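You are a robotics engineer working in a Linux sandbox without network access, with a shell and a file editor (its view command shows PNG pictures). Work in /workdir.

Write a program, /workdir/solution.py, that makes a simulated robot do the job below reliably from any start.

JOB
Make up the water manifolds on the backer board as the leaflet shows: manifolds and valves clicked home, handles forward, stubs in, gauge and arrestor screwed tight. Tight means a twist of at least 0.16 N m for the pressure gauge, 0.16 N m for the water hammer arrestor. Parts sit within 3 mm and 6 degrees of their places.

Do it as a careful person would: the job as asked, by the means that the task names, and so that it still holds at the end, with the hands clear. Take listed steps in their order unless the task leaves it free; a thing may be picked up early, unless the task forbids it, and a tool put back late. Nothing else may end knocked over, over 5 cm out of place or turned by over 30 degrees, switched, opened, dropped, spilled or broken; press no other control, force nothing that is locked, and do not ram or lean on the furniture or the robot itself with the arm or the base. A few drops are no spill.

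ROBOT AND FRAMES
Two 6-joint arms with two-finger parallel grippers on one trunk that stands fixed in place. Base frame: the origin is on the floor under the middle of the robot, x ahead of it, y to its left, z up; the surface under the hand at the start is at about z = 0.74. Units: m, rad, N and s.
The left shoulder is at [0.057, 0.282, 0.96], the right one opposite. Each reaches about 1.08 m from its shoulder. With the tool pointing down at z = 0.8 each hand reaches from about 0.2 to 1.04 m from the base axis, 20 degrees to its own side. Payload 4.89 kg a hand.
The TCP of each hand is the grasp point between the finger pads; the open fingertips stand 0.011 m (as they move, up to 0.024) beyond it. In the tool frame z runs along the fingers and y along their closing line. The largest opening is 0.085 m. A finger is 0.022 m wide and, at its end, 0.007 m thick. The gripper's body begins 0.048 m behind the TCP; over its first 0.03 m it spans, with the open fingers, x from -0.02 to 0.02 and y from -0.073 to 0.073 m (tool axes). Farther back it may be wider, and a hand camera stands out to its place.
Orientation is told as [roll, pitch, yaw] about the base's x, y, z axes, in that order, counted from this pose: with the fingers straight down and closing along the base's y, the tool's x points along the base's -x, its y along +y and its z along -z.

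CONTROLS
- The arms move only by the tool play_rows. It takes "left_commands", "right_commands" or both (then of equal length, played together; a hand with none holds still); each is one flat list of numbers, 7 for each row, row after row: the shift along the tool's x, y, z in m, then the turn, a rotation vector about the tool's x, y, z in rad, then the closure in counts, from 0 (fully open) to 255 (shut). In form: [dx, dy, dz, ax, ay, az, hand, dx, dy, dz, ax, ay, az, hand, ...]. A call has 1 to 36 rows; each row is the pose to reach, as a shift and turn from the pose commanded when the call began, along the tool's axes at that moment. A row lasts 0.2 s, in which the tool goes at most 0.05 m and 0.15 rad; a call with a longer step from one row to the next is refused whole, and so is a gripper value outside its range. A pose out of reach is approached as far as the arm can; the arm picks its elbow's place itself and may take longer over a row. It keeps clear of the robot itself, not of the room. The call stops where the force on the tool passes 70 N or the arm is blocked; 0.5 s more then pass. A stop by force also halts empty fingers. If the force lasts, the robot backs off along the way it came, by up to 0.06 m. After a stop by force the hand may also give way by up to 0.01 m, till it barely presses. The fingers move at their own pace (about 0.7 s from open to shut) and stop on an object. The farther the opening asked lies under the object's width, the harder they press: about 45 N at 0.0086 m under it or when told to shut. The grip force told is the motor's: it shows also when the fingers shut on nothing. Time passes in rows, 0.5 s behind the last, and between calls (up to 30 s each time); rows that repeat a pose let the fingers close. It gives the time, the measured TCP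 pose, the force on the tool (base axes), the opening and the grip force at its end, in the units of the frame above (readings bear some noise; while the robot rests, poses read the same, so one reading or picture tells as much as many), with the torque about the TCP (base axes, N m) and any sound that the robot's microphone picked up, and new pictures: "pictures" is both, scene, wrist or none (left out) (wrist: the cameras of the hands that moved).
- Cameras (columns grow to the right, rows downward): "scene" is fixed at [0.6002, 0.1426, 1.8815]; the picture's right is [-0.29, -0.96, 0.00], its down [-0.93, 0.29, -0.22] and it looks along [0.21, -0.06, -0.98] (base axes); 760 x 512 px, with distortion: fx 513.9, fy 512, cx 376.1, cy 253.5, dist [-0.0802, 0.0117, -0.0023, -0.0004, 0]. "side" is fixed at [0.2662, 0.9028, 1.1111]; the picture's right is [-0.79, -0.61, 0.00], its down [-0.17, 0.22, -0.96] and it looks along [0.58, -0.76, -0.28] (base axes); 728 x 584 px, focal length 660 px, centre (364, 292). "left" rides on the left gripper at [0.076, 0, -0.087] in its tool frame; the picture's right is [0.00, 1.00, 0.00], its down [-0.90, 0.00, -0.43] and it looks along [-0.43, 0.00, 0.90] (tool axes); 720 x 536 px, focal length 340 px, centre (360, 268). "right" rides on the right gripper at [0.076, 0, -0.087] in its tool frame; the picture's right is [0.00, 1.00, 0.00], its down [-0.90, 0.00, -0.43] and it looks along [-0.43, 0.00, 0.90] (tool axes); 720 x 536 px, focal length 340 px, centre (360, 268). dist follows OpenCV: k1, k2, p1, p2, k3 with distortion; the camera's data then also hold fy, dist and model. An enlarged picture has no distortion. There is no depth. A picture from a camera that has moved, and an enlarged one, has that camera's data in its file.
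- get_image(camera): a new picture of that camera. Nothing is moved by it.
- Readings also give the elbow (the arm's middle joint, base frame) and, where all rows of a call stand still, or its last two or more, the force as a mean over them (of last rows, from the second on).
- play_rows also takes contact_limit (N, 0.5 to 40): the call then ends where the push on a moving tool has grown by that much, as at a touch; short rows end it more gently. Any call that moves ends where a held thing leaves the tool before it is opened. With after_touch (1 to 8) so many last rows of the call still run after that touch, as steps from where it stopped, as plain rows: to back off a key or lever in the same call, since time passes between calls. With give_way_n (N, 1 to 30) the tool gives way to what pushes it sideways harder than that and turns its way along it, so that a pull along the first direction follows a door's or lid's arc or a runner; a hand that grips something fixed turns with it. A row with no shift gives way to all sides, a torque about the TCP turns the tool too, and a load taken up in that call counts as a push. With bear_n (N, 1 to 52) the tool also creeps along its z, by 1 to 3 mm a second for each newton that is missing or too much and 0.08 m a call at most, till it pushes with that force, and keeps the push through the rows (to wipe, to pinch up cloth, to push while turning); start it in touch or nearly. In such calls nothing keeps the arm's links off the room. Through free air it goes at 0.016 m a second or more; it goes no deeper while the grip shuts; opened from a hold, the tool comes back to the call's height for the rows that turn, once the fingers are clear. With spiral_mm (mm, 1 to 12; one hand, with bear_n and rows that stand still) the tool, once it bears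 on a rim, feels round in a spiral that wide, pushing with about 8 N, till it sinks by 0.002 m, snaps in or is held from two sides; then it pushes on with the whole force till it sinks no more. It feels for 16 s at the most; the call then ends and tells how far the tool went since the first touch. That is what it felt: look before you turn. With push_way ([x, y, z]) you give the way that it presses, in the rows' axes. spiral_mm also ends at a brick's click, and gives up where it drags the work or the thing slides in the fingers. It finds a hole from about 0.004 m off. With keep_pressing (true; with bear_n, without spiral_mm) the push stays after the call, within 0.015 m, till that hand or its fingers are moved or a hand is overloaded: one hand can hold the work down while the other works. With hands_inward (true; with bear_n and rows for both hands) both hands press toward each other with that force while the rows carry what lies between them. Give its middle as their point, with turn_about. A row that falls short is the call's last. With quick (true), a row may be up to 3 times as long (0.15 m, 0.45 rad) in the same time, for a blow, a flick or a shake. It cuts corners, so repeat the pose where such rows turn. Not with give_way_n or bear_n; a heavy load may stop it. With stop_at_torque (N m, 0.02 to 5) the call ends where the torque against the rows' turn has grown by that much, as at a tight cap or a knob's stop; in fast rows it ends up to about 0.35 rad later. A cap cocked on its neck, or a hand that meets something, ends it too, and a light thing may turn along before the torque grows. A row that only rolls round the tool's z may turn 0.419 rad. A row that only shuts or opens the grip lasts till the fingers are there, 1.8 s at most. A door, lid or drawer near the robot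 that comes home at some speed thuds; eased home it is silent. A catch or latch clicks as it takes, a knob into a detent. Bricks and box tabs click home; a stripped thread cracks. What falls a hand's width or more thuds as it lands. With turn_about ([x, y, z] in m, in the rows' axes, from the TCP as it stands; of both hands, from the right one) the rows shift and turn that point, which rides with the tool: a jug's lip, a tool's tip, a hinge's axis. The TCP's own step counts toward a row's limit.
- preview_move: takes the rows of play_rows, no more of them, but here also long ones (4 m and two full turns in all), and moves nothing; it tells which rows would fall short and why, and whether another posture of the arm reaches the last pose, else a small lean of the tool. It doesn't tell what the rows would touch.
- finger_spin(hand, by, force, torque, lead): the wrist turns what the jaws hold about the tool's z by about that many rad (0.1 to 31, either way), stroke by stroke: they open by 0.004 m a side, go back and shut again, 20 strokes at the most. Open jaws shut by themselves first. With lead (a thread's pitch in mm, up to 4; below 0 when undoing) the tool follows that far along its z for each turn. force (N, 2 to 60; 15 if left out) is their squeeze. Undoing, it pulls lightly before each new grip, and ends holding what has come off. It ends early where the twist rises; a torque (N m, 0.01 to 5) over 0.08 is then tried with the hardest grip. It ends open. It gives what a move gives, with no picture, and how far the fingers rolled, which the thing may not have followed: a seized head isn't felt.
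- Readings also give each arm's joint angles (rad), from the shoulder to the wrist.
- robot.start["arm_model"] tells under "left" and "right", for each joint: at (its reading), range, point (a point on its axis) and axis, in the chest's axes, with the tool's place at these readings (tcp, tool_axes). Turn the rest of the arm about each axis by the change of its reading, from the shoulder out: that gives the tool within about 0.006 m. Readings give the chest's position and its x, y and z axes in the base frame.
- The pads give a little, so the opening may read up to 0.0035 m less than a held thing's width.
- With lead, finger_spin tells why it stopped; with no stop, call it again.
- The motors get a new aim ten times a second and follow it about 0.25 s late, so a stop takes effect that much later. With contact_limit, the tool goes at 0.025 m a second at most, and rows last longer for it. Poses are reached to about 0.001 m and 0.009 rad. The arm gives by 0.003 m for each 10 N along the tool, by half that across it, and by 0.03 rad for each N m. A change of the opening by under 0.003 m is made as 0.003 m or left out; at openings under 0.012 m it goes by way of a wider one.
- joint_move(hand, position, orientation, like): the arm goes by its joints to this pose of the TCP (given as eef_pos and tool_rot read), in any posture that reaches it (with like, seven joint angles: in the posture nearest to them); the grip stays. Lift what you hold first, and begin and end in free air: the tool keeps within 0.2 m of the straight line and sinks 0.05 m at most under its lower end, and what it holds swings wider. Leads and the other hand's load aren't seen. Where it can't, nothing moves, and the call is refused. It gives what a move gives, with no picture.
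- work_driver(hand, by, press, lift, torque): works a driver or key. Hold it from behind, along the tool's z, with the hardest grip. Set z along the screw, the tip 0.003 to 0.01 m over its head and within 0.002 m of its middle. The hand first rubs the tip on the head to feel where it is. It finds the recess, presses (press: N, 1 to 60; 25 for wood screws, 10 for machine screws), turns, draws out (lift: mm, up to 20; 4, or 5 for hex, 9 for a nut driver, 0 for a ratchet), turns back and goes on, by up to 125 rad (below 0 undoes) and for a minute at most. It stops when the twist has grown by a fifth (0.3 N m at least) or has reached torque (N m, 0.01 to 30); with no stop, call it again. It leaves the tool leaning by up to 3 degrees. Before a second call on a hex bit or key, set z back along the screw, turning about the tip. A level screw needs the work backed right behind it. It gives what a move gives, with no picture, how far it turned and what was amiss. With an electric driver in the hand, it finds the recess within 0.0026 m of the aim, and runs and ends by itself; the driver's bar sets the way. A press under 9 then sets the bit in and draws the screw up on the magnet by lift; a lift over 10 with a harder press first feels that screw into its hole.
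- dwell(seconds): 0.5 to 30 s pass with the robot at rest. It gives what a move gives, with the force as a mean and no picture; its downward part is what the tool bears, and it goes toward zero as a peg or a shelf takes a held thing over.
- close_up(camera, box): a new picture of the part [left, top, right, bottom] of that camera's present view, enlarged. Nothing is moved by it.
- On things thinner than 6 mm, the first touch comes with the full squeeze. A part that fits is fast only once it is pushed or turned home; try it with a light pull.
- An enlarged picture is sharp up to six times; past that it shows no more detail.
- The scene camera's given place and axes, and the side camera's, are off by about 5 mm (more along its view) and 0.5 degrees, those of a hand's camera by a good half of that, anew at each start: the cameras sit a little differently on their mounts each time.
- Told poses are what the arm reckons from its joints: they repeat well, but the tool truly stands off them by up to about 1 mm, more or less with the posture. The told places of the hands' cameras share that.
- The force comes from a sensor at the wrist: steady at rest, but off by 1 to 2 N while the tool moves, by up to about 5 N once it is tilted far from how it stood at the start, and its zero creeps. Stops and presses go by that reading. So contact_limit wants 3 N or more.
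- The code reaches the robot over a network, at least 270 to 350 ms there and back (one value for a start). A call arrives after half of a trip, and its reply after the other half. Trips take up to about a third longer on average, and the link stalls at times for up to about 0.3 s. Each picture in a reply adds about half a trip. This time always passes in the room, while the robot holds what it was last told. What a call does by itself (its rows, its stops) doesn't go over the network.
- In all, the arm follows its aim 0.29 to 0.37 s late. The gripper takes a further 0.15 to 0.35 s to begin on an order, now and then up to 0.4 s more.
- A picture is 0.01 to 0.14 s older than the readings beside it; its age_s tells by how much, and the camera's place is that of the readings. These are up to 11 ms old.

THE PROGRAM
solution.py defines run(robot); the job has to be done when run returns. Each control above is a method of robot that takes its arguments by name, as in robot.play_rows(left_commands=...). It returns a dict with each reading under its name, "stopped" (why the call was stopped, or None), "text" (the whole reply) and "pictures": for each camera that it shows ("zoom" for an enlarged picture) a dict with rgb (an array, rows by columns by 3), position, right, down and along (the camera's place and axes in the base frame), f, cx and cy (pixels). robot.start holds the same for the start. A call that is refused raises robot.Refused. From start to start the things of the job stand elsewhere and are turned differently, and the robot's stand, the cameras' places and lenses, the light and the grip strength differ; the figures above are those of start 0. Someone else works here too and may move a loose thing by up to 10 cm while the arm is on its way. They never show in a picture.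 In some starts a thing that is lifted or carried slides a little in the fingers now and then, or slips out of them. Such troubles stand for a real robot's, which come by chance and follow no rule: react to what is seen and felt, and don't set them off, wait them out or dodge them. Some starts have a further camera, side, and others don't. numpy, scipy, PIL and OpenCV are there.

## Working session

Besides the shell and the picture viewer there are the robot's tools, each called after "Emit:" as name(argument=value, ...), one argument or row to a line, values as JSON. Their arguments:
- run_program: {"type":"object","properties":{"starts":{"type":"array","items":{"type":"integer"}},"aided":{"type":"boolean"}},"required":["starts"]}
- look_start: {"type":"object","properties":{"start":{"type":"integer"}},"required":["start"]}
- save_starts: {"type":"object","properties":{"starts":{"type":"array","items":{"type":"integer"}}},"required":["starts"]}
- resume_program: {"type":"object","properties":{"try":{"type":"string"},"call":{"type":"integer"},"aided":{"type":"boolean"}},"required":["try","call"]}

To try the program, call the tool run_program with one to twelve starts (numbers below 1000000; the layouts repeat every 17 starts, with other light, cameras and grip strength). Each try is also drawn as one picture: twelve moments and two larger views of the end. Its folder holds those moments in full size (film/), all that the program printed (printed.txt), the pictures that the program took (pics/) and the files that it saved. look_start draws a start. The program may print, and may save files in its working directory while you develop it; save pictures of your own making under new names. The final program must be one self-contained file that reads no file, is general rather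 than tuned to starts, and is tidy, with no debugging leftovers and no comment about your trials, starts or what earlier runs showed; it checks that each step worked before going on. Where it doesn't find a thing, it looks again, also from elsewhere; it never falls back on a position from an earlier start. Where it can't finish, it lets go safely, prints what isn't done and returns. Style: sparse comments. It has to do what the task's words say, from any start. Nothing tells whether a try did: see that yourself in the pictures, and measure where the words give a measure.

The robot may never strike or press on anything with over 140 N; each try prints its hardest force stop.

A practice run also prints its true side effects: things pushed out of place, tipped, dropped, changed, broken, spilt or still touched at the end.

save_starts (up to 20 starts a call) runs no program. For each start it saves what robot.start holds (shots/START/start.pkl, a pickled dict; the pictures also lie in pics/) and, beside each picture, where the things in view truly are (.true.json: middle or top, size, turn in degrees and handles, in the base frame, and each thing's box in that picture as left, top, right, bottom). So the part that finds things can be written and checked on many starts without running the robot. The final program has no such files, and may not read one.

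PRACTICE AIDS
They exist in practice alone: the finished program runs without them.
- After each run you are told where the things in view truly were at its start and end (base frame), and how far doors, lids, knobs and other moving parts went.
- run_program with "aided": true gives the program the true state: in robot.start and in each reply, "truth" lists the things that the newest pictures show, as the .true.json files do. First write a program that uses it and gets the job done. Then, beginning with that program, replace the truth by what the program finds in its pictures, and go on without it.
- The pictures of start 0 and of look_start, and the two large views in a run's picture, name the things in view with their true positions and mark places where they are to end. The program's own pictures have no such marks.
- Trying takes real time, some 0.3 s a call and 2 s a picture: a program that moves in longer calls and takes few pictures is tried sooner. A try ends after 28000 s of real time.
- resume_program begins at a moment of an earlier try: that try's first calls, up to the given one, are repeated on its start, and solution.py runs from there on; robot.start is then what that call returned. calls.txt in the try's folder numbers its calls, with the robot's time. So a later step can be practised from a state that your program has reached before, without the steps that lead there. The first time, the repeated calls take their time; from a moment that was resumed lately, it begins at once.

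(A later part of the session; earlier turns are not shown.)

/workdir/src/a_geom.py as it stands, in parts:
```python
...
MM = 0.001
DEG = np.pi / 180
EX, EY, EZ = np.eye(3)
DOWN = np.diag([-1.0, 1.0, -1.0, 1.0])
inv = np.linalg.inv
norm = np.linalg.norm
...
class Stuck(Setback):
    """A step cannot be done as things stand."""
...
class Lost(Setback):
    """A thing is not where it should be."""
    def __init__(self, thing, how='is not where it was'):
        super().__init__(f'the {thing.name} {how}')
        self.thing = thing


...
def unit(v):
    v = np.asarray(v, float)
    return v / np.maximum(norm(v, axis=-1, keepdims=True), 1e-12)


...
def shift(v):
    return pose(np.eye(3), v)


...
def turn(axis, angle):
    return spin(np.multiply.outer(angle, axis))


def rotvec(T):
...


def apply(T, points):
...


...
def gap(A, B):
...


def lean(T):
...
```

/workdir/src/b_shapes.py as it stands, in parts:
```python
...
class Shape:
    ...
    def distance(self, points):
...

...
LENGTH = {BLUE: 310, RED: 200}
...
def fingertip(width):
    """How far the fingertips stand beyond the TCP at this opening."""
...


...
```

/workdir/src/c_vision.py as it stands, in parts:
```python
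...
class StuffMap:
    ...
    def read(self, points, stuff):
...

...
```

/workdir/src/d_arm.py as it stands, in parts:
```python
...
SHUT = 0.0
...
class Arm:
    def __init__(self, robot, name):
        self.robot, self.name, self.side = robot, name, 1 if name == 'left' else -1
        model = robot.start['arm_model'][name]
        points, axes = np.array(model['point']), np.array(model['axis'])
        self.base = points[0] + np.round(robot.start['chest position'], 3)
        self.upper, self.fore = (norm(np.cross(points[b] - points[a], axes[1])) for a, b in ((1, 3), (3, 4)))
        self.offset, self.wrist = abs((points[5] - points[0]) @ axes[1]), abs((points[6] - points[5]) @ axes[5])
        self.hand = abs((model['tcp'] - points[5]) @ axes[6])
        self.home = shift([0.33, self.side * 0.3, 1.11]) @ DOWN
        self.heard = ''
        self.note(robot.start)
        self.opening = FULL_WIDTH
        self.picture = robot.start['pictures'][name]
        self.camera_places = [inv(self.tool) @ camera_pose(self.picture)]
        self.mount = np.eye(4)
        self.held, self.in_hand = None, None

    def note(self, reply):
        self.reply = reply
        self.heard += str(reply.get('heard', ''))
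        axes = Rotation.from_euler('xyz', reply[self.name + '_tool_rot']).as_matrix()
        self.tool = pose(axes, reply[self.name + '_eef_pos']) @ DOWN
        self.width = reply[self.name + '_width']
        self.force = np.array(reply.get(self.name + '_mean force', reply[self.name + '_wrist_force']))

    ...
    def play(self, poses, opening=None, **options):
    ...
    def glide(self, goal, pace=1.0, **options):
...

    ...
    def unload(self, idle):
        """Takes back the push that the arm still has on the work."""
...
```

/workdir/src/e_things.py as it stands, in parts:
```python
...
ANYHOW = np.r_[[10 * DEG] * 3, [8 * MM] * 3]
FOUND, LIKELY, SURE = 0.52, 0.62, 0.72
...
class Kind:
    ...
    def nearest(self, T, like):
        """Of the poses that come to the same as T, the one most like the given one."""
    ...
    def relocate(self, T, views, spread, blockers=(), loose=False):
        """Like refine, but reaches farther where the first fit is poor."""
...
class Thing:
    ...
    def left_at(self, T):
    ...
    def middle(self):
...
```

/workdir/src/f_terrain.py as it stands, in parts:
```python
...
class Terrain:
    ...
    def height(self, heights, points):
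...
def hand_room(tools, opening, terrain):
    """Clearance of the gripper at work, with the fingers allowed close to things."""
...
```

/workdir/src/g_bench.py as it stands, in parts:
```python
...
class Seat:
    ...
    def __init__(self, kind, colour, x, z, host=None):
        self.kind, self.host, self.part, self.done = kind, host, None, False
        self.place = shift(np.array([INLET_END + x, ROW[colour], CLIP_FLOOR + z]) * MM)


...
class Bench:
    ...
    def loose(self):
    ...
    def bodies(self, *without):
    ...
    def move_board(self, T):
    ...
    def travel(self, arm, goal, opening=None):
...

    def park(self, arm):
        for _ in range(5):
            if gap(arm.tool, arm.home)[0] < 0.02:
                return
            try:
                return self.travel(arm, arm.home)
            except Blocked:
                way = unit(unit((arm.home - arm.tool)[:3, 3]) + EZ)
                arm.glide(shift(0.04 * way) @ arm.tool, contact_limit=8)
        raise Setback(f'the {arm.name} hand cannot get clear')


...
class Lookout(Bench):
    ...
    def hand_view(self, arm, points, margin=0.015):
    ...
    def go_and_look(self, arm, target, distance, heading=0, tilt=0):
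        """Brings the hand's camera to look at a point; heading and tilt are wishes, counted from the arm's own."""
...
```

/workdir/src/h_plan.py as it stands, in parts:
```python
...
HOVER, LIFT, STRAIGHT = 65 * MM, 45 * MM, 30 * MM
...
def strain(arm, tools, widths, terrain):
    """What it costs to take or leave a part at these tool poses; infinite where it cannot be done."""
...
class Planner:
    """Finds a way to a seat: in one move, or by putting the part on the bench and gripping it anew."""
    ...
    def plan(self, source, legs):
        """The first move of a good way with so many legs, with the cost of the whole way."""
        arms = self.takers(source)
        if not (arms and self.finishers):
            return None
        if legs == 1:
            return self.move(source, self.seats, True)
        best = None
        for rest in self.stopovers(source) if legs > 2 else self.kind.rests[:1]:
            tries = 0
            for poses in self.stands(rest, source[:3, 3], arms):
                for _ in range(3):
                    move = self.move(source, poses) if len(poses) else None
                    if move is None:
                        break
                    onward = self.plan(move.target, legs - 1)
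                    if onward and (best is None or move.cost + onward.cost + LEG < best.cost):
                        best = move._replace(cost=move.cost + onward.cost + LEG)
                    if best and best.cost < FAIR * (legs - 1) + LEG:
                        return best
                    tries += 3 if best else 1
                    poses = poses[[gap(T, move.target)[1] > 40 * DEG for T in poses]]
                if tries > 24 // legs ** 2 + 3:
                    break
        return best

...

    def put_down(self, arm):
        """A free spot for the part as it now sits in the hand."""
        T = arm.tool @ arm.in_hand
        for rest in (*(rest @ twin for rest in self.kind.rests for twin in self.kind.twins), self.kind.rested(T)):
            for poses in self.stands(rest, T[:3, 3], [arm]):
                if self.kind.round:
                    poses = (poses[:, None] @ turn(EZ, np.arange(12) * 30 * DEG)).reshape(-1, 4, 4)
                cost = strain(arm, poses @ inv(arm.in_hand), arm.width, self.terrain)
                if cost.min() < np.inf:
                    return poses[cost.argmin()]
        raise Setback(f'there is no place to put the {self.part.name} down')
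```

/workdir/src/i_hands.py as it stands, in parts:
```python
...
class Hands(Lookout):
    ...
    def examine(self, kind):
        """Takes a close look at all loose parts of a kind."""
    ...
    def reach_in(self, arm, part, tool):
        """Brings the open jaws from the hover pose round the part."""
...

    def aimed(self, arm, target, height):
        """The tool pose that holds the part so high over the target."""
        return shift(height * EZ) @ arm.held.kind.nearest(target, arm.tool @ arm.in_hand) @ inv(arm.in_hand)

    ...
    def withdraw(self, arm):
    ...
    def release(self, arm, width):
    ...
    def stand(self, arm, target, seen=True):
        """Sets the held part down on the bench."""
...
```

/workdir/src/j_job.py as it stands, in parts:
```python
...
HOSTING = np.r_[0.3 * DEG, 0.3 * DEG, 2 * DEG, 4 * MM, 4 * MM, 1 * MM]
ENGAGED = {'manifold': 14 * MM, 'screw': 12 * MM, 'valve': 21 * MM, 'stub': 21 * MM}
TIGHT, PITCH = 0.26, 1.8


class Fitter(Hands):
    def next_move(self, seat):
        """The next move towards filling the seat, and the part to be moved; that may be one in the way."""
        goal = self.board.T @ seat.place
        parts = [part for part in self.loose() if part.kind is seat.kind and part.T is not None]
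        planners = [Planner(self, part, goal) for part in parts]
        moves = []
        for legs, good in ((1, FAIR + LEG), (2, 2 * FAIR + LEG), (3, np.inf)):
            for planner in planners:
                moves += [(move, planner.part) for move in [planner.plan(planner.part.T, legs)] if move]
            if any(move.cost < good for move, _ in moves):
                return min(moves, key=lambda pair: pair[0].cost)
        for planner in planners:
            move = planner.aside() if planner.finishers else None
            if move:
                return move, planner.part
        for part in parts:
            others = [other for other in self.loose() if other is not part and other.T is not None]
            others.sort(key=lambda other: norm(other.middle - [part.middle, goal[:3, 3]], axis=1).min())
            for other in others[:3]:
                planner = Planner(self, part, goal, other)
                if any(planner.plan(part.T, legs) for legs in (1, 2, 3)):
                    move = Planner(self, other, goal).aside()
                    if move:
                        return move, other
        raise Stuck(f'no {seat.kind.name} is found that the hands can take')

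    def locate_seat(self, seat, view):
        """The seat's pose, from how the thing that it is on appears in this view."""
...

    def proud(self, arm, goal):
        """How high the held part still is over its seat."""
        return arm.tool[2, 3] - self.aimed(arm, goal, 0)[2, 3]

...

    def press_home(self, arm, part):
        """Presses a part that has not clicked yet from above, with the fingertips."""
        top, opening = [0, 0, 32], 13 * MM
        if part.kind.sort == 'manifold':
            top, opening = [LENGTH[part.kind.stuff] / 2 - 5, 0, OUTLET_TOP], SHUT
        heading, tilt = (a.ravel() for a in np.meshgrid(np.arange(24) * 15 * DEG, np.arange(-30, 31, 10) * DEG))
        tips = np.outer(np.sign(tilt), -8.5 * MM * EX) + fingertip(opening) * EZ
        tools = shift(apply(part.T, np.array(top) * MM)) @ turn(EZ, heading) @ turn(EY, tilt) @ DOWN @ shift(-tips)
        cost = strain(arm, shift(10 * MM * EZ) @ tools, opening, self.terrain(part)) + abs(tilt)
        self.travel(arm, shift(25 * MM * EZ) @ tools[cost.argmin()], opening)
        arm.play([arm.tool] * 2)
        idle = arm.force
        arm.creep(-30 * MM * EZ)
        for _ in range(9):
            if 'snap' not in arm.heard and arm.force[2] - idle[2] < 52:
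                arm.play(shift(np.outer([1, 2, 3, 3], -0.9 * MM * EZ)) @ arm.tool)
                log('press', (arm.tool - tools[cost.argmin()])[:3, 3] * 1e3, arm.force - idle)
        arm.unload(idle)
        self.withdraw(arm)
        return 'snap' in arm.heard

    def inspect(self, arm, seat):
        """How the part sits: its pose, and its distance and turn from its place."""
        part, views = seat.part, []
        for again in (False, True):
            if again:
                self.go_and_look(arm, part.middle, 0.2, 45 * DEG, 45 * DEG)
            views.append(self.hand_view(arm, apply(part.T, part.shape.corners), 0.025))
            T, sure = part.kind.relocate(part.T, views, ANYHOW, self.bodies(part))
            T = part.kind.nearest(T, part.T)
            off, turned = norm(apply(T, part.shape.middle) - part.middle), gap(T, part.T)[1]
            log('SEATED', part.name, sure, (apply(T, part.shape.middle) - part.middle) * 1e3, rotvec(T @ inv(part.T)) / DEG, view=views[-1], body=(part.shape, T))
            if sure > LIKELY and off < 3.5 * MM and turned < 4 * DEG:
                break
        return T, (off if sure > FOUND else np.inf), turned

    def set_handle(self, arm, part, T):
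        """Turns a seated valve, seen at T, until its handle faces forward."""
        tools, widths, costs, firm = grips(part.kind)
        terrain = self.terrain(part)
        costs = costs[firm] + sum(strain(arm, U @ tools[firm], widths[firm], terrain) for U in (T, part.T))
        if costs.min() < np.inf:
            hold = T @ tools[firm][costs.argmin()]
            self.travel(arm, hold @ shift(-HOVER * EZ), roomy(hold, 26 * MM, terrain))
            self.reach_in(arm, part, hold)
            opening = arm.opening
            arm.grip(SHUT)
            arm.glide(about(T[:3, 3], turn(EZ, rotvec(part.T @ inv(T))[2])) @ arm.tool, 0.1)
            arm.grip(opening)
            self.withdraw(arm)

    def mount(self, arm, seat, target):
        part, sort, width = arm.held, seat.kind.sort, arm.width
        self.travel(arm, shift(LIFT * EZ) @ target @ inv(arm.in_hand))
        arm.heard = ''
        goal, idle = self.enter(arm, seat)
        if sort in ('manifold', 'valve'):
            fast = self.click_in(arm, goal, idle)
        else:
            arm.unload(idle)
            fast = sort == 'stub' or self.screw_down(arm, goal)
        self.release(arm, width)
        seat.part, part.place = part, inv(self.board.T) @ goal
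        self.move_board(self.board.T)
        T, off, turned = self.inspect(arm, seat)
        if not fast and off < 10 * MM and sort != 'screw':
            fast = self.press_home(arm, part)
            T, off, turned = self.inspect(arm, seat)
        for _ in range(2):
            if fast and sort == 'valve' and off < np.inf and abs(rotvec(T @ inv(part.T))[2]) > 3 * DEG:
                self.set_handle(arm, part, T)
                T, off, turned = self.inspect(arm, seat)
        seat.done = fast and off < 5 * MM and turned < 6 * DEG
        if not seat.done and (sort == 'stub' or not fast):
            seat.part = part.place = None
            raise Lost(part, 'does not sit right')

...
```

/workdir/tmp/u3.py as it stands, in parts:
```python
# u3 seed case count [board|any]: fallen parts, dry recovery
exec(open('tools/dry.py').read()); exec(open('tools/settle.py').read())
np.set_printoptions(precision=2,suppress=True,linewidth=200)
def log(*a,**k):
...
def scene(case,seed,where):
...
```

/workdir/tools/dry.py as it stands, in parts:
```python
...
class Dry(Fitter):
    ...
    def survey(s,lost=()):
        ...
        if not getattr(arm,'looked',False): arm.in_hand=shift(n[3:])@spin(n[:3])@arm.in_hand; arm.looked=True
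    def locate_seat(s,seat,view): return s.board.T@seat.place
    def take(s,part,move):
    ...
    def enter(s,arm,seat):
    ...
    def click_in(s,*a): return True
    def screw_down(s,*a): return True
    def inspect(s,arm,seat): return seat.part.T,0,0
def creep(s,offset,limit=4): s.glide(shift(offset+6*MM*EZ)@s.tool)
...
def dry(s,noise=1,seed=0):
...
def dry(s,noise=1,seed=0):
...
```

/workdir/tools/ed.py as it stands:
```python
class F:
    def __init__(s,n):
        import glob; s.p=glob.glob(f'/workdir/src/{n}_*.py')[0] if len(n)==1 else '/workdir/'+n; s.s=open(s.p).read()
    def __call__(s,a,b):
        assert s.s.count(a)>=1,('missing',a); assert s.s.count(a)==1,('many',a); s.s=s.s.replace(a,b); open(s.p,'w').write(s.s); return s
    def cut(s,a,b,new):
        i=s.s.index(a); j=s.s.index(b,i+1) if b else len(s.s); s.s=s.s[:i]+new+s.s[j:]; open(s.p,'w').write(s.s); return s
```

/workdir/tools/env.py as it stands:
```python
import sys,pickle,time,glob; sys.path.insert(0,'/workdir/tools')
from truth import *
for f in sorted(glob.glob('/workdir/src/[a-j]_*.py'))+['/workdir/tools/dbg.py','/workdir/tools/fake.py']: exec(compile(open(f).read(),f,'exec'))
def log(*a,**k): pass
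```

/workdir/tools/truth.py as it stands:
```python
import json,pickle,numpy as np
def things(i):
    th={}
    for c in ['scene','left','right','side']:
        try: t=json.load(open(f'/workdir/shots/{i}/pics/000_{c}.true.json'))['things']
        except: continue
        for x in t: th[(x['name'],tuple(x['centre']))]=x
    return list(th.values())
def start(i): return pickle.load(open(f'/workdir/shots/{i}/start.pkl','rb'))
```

View /workdir/tmp/m.png

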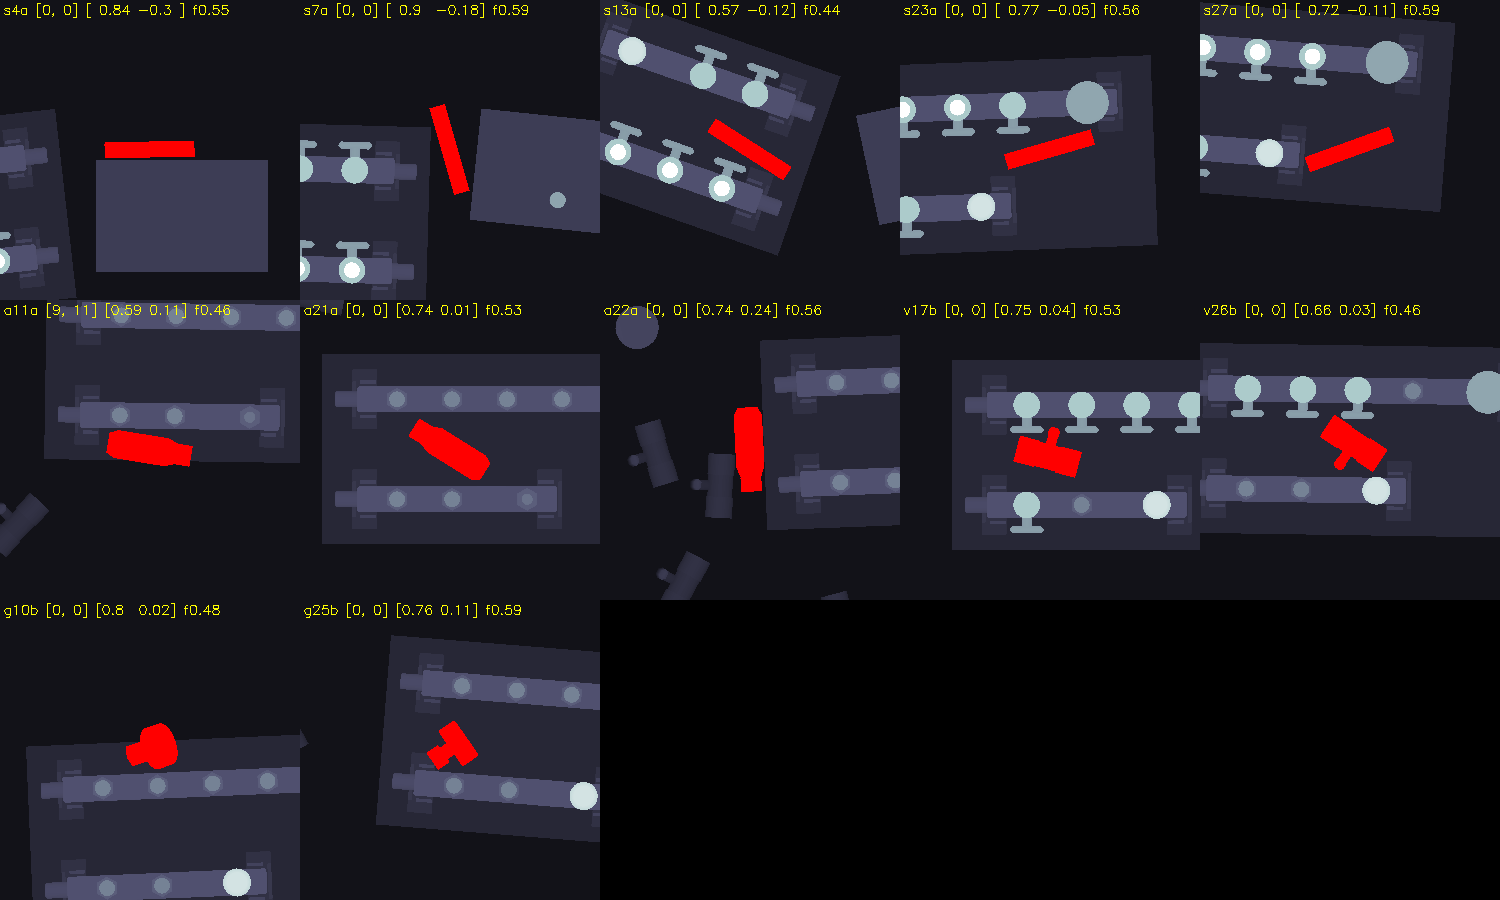

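```bash
cd /workdir && python - <<'P'
import sys; sys.path.insert(0,'tools')
from ed import F
h=F('h')
h('''    def put_down(self, arm):''','''    def hindered(self, shifts):
        """Whether the part is in something else after each of these shifts."""
        points = apply(self.part.T, self.part.shape.skin[:200]) + np.vstack([np.zeros(3), shifts])[:, None]
        depth = np.full(points.shape[:2], np.inf)
        for shape, T in self.bench.bodies(self.part):
            local = apply(inv(T), points)
            near = (abs(local - shape.middle) < np.ptp(shape.corners, axis=0) / 2).all(-1)
            depth[near] = np.minimum(depth[near], shape.distance(local[near]))
        return ((depth[1:] < -2.5 * MM) & (depth[0] > -1 * MM)).any(1)

    def covered(self):
        return self.hindered(np.outer(np.arange(8, 100, 8) * MM, EZ)).any()

    def push(self):
        """A stroke of the shut fingertips that takes the part into the open: the arm, its tool pose, the shift."""
        bench, terrain, part = self.bench, self.terrain, self.part
        skin, strokes = apply(part.T, part.shape.skin[:400]), []
        for way in apply(turn(EZ, np.arctan2(*part.T[1::-1, 2]) + np.arange(24) * 15 * DEG), EX):
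            shifts = np.outer(np.arange(1, 9) * 10 * MM, way)
            ends = part.middle + shifts
            free = np.cumprod(~self.hindered(shifts) & (ends[:, 0] > bench.front + 0.05) & (ends[:, 0] < 1.0))
            gains = (terrain.height(terrain.wide, skin) - terrain.height(terrain.wide, skin + shifts[:, None])).mean(1)
            strokes += [(gains[k] + 0.1 * norm(shifts[k]), shifts[k]) for k in (1, 3, 7) if free[k]]
        heading, tilt = (a.ravel() for a in np.meshgrid(np.arange(24) * 15 * DEG, np.arange(-45, 46, 15) * DEG))
        postures = (shift(np.outer(8.5 * MM * abs(np.sin(tilt)), EZ)) @ turn(EZ, heading) @ turn(EY, tilt) @ DOWN
                    @ shift(-fingertip(SHUT) * EZ))
        with_part = bench.terrain()
        for _, stroke in sorted(strokes, key=lambda pair: -pair[0]):
            way, across = unit(stroke), np.cross(EZ, unit(stroke))
            for aside, up in itertools.product(np.array([0, -6, 6, -14, 14]) * MM, np.array([5, 12, 22]) * MM):
                tip = np.r_[part.middle[:2], skin[:, 2].min() + up] + aside * across
                met = skin[(abs((skin - tip) @ across) < 8 * MM) & (skin[:, 2] > tip[2] + 3 * MM)]
                if len(met) < 15:
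                    continue
                tools = shift(tip + (((met - tip) @ way).min() - 17 * MM) * way) @ postures
                path = stroke + 7 * MM * way
                for share in np.linspace(0, 1, 6):
                    tools = tools[hand_room(shift(share * path) @ tools, 4 * MM, terrain) > 0.5 * MM]
                for arm in bench.arms * bool(len(tools)):
                    cost = strain(arm, tools, SHUT, with_part) + strain(arm, shift(path) @ tools, SHUT, terrain)
                    if cost.min() < np.inf:
                        return arm, tools[cost.argmin()], path
        return None

    def put_down(self, arm):''')
i=F('i')
i('''    def aimed(self, arm, target, height):''','''    def nudge(self, part, arm, tool, path):
        """Pushes a part along with the shut fingertips."""
        self.travel(arm, tool @ shift(-HOVER * EZ), SHUT)
        self.reach_in(arm, part, tool)
        arm.glide(shift(path) @ arm.tool, contact_limit=5)
        part.left_at(shift((arm.tool - tool)[:3, 3] * [1, 1, 0] - 7 * MM * unit(path)) @ part.T)
        log('drag', path * 1e3, (arm.tool - tool)[:3, 3] * 1e3)
        arm.glide(shift(-3 * MM * unit(path)) @ arm.tool)
        self.withdraw(arm)

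    def aimed(self, arm, target, height):''')
g=F('g')
g('''        self.kind, self.host, self.part, self.done = kind, host, None, False
''','''        self.kind, self.host, self.part = kind, host, None
        self.fast, self.done, self.patience = False, False, 36
''')
g('''    def park(self, arm):
        for _ in range(5):
            if gap(arm.tool, arm.home)[0] < 0.02:
                return
            try:
                return self.travel(arm, arm.home)
            except Blocked:
                way = unit(unit((arm.home - arm.tool)[:3, 3]) + EZ)
                arm.glide(shift(0.04 * way) @ arm.tool, contact_limit=8)
''','''    def back_out(self, arm):
        way = unit(unit((arm.home - arm.tool)[:3, 3]) + EZ) if arm.tool[2, 3] > self.top + 0.2 else EZ
        arm.glide(shift(0.04 * way) @ arm.tool, contact_limit=8)

    def park(self, arm):
        for _ in range(7):
            if gap(arm.tool, arm.home)[0] < 0.02:
                return
            try:
                return self.travel(arm, arm.home)
            except Blocked:
                self.back_out(arm)
''')
d=F('d')
d("        self.heard = ''\n","        self.heard, self.pops = '', 0\n")
d("        self.heard += str(reply.get('heard', ''))\n","        self.heard += str(reply.get('heard', ''))\n        self.pops += str(reply.get('heard', '')).count('pop')\n")
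j=F('j')
j('''        planners = [Planner(self, part, goal) for part in parts]
''','''        planners = [planner for planner in (Planner(self, part, goal) for part in parts) if not planner.covered()]
''')
j('''        for part in parts:
            others =''','''        for part in [planner.part for planner in planners]:
            others =''')
j.cut("    def locate_seat(","    def proud(",'''    def drift(self, thing, view):
        """How far a thing on the board, or the board itself, is off its reckoned pose in this view."""
        T, sure = thing.kind.relocate(thing.T, [view], HOSTING, self.bodies(thing))
        log('host', thing.name, sure, (apply(T, thing.shape.middle) - thing.middle) * 1e3, rotvec(T @ inv(thing.T)) / DEG, view=view, body=(thing.shape, T))
        if sure < FOUND:
            raise Lost(self.board)
        return T @ inv(thing.T)

    def locate_seat(self, seat, view):
        """The seat's pose, from how the thing that it is on appears in this view."""
        board = self.drift(seat.host.part if seat.host else self.board, view) @ self.board.T
        if seat.kind.sort != 'stub':
            self.move_board(board)
        goal = self.board.T @ seat.place
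        goal[:2, 3] = (board @ seat.place)[:2, 3]
        return goal

''')
j.cut("    def press_home(","    def set_handle(",'''    def press_home(self, arm, part):
        """Presses with the fingertips on a part, or on what stands on it; tells whether it clicked."""
        point = part.middle
        if part.kind.sort == 'manifold':
            point = apply(part.T, (LENGTH[part.kind.stuff] / 2 - 5) * MM * EX)
        stack = [other for other in self.parts if other.place is not None and norm((other.middle - point)[:2]) < 0.01]
        top = max(stack + [part], key=lambda other: other.middle[2])
        point[2], opening = apply(top.T, top.shape.corners)[:, 2].max(), 13 * MM * (top.kind.sort == 'valve')
        heading, tilt = (a.ravel() for a in np.meshgrid(np.arange(24) * 15 * DEG, np.arange(-30, 31, 10) * DEG))
        tips = np.outer(np.sign(tilt), -8.5 * MM * EX) + fingertip(opening) * EZ
        tools = shift(point + 10 * MM * EZ) @ turn(EZ, heading) @ turn(EY, tilt) @ DOWN @ shift(-tips)
        cost = strain(arm, tools, opening, self.terrain(top)) + abs(tilt)
        if cost.min() == np.inf:
            return False
        self.travel(arm, shift(15 * MM * EZ) @ tools[cost.argmin()], opening)
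        arm.play([arm.tool] * 2)
        idle, arm.heard = arm.force, ''
        arm.creep(-30 * MM * EZ)
        for _ in range(11):
            if 'snap' not in arm.heard and arm.force[2] - idle[2] < 48:
                arm.play(shift(np.outer([1, 2, 3, 3], -0.9 * MM * EZ)) @ arm.tool)
                log('press', (arm.tool - tools[cost.argmin()])[:3, 3] * 1e3, arm.force - idle)
        arm.unload(idle)
        self.withdraw(arm)
        return 'snap' in arm.heard

    def inspect(self, arm, part):
        """How a mounted part sits: its pose, and its distance and turn from its place."""
        views = []
        for again in (False, True):
            if again:
                self.go_and_look(arm, part.middle, 0.2, 45 * DEG, 45 * DEG)
                view = self.hand_view(arm, apply(self.board.T, self.board.shape.corners))
                self.move_board(self.drift(self.board, view) @ self.board.T)
            views.append(self.hand_view(arm, apply(part.T, part.shape.corners), 0.025))
            T, sure = part.kind.relocate(part.T, views, ANYHOW, self.bodies(part), again)
            T = part.kind.nearest(T, part.T)
            off, turned = norm(apply(T, part.shape.middle) - part.middle), gap(T, part.T)[1]
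            log('SEATED', part.name, sure, (apply(T, part.shape.middle) - part.middle) * 1e3, rotvec(T @ inv(part.T)) / DEG, view=views[-1], body=(part.shape, T))
            if sure > LIKELY and off < 3.5 * MM and turned < 4 * DEG:
                break
        return T, (off if sure > FOUND else np.inf), turned

''')
j.cut("    def mount(",None,'''    def confirm(self, arm, seat):
        """Checks a mounted part and sets right what can be. One that is loose is to be mounted anew."""
        part, sort = seat.part, seat.kind.sort
        T, off, turned = self.inspect(arm, part)
        if sort in CLICKING and off < 10 * MM and (not seat.fast or self.popped > 0):
            clicked = self.press_home(arm, part)
            self.popped -= clicked and seat.fast
            seat.fast |= clicked
            T, off, turned = self.inspect(arm, part)
        for _ in range(3):
            if seat.fast and sort == 'valve' and off < 5 * MM and abs(rotvec(T @ inv(part.T))[2]) > 3 * DEG:
                self.set_handle(arm, part, T)
                T, off, turned = self.inspect(arm, part)
        seat.done = seat.fast and off < 5 * MM and turned < 6 * DEG
        if not seat.done and (sort == 'stub' or not seat.fast):
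            seat.part = part.place = None
            raise Lost(part, 'does not sit right')
        if not seat.done:
            raise Stuck(f'the {part.name} is fast but does not sit right')

    def mount(self, arm, seat, target):
        part, sort, width = arm.held, seat.kind.sort, arm.width
        self.travel(arm, shift(LIFT * EZ) @ target @ inv(arm.in_hand))
        arm.heard = ''
        goal, idle = self.enter(arm, seat)
        if sort in CLICKING:
            seat.fast = self.click_in(arm, goal, idle)
        else:
            arm.unload(idle)
            seat.fast = sort == 'stub' or self.screw_down(arm, goal)
        self.release(arm, width)
        seat.part, part.place = part, inv(self.board.T) @ goal
        self.move_board(self.board.T)
        self.confirm(arm, seat)

    def work_free(self, seat):
        """Pushes a part for this seat that cannot be taken where it lies."""
        for part in self.loose():
            if part.kind is seat.kind and part.T is not None:
                stroke = Planner(self, part, self.board.T @ seat.place).push()
                if stroke:
                    self.nudge(part, *stroke)
                    return self.examine(seat.kind)
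        raise Stuck(f'no {seat.kind.name} is found that the hands can take')

    def advance(self, seat):
        """One step towards having the seat filled and checked."""
        if seat.part:
            arm = self.arms[int(seat.part.middle[1] < 0)]
            self.go_and_look(arm, seat.part.middle, 0.2, 0, 15 * DEG)
            return self.confirm(arm, seat)
        choice = self.next_move(seat)
        if choice is None:
            self.examine(seat.kind)
            choice = self.next_move(seat)
        if choice is None:
            return self.work_free(seat)
        move, part = choice
        log('move', part.name, move.arm.name, move.cost, lean(move.tool @ DOWN) / DEG, part.middle * 1e3, 'final' if move.final else move.target[:3, 3] * 1e3)
        try:
            if not self.take(part, move):
                return
            if move.final:
                self.mount(move.arm, seat, move.target)
            else:
                self.stand(move.arm, move.target)
        except Setback:
            self.failures.append(move)
            raise

    def empty_hands(self):
        for arm in self.arms:
            if arm.held:
                try:
                    self.stand(arm, Planner(self, arm.held, arm.tool @ arm.in_hand).put_down(arm), seen=False)
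                except Blocked:
                    self.back_out(arm)
                    raise

    def doubt(self, sorts, near=None):
        """Has mounted parts checked again."""
        for seat in self.seats:
            if seat.part and seat.kind.sort in sorts:
                seat.done &= near is not None and norm((seat.part.middle - near)[:2]) > 0.1

    def next_seat(self):
        pops = sum(arm.pops for arm in self.arms)
        if pops:
            self.popped += pops
            self.doubt(CLICKING)
            for arm in self.arms:
                arm.pops = 0
        return next((seat for seat in self.seats
                     if not seat.done and seat.patience > 0 and (seat.host is None or seat.host.part)), None)

    def work(self):
        lost, unsure = set(), True
        while seat := self.next_seat():
            seat.patience -= 1
            try:
                if unsure:
                    self.empty_hands()
                    self.survey(lost)
                    lost, unsure = set(), False
                self.advance(seat)
            except (Setback, ValueError, IndexError) as setback:
                log('SETBACK', setback)
                unsure, seat.patience = True, seat.patience - 10 * isinstance(setback, Stuck)
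                if isinstance(setback, Lost):
                    lost.add(setback.thing)
                    self.doubt(('valve', 'stub'), setback.place)

    def finish(self):
        for _ in range(5):
            try:
                self.empty_hands()
                for arm in self.arms:
                    self.park(arm)
                break
            except Setback as setback:
                print(f'While clearing the hands: {setback}.')


def run(robot):
    fitter = Fitter(robot)
    try:
        fitter.work()
    finally:
        fitter.finish()
        undone = [seat.kind.name for seat in fitter.seats if not seat.done]
        print('Not done: ' + ', '.join(undone) if undone else 'Done.')
''')
j("        raise Stuck(f'no {seat.kind.name} is found that the hands can take')\n\n    def drift","        return None\n\n    def drift")
j("TIGHT, PITCH = 0.26, 1.8\n","CLICKING = ('manifold', 'valve')\nTIGHT, PITCH = 0.26, 1.8\n")
j("class Fitter(Hands):\n","class Fitter(Hands):\n    popped = 0\n\n")
F('a')("        self.thing = thing\n","        self.thing, self.place = thing, thing.middle\n")
t=F('tools/dry.py')
t("    def inspect(s,arm,seat): return seat.part.T,0,0","    def inspect(s,arm,part): return part.T,0,0")
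P
sed -i 's/if a\[0\]==.SETBACK.: out+=f. <<{str(a\[1\])\[:40\]}>>./&/' tmp/u3.py
cat > tmp/u5.py <<'P'
import sys; a=sys.argv[1:]; __name__='x'
exec(open('tmp/u3.py').read())
for c in a:
    case,seed,where=c[0],int(c[1:-1]),{'a':'any','b':'board'}[c[-1]]
    b,part,s,k=scene(case,seed,where); out=f'{c} '; t=time.time(); b.work()
    print('OK  ' if b.seats[k].done else 'FAIL',f'{time.time()-t:.0f}s',out[:230],apply(inv(b.board.T),part.middle)*1e3,flush=True)
P
export OMP_NUM_THREADS=1; (timeout 550 python tmp/u5.py s4a s7a s13a s23a s27a a11a > tmp/o1.txt 2>&1 & timeout 550 python tmp/u5.py a21a a22a v17b v26b g10b g25b > tmp/o2.txt 2>&1; wait); cat tmp/o1.txt tmp/o2.txt
```

```text
OK   12s s4a  DRAG DRAG stuR10.4 stuR7.6 stuR0.7! [-60. -50. 149.]
OK   26s s7a  DRAG stuR13.5 stuL7.0 stuL0.0! [ 50.  50. 149.]
FAIL 36s s13a  DRAG <<no cold stub is found that the hands can>> <<no cold stub is found that the hands can>> <<no cold stub is found that the hands can>> <<no cold stub is found that the hands can>> [-92.94 -14.83  25.94]
FAIL 44s s23a  DRAG DRAG DRAG DRAG DRAG <<no cold stub is found that the hands can>> <<no cold stub is found that the hands can>> <<no cold stub is found that the hands can>> [ 2.67 -5.43 25.95]
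OK   6s s27a  DRAG stuL3.0! [-60. -50. 149.]
OK   18s a11a  DRAG arrL5.0 arrR0.0! [ 15.   -50.   103.15]
FAIL 311s a21a  DRAG DRAG DRAG DRAG DRAG DRAG DRAG DRAG DRAG DRAG DRAG DRAG DRAG DRAG DRAG DRAG DRAG DRAG DRAG DRAG DRAG DRAG DRAG DRAG DRAG DRAG DRAG DRAG DRAG DRAG DRAG DRAG DRAG DRAG DRAG DRAG [-102.63    1.15   32.04]
OK   15s a22a  DRAG arrL9.4 arrL4.8 arrL0.0! [ 15.   -50.   103.15]
FAIL 18s v17b  <<no hot valve is found that the hands can>> <<no hot valve is found that the hands can>> <<no hot valve is found that the hands can>> <<no hot valve is found that the hands can>> [-92.18   5.46  32.48]
FAIL 18s v26b  <<no cold valve is found that the hands ca>> <<no cold valve is found that the hands ca>> <<no cold valve is found that the hands ca>> <<no cold valve is found that the hands ca>> [-12.4   -9.27  32.48]
OK   7s g10b  DRAG gauR3.9 gauR0.0! [125.  50.  82.]
OK   6s g25b  DRAG gauL6.3 gauR0.0! [125.  50.  82.]
```

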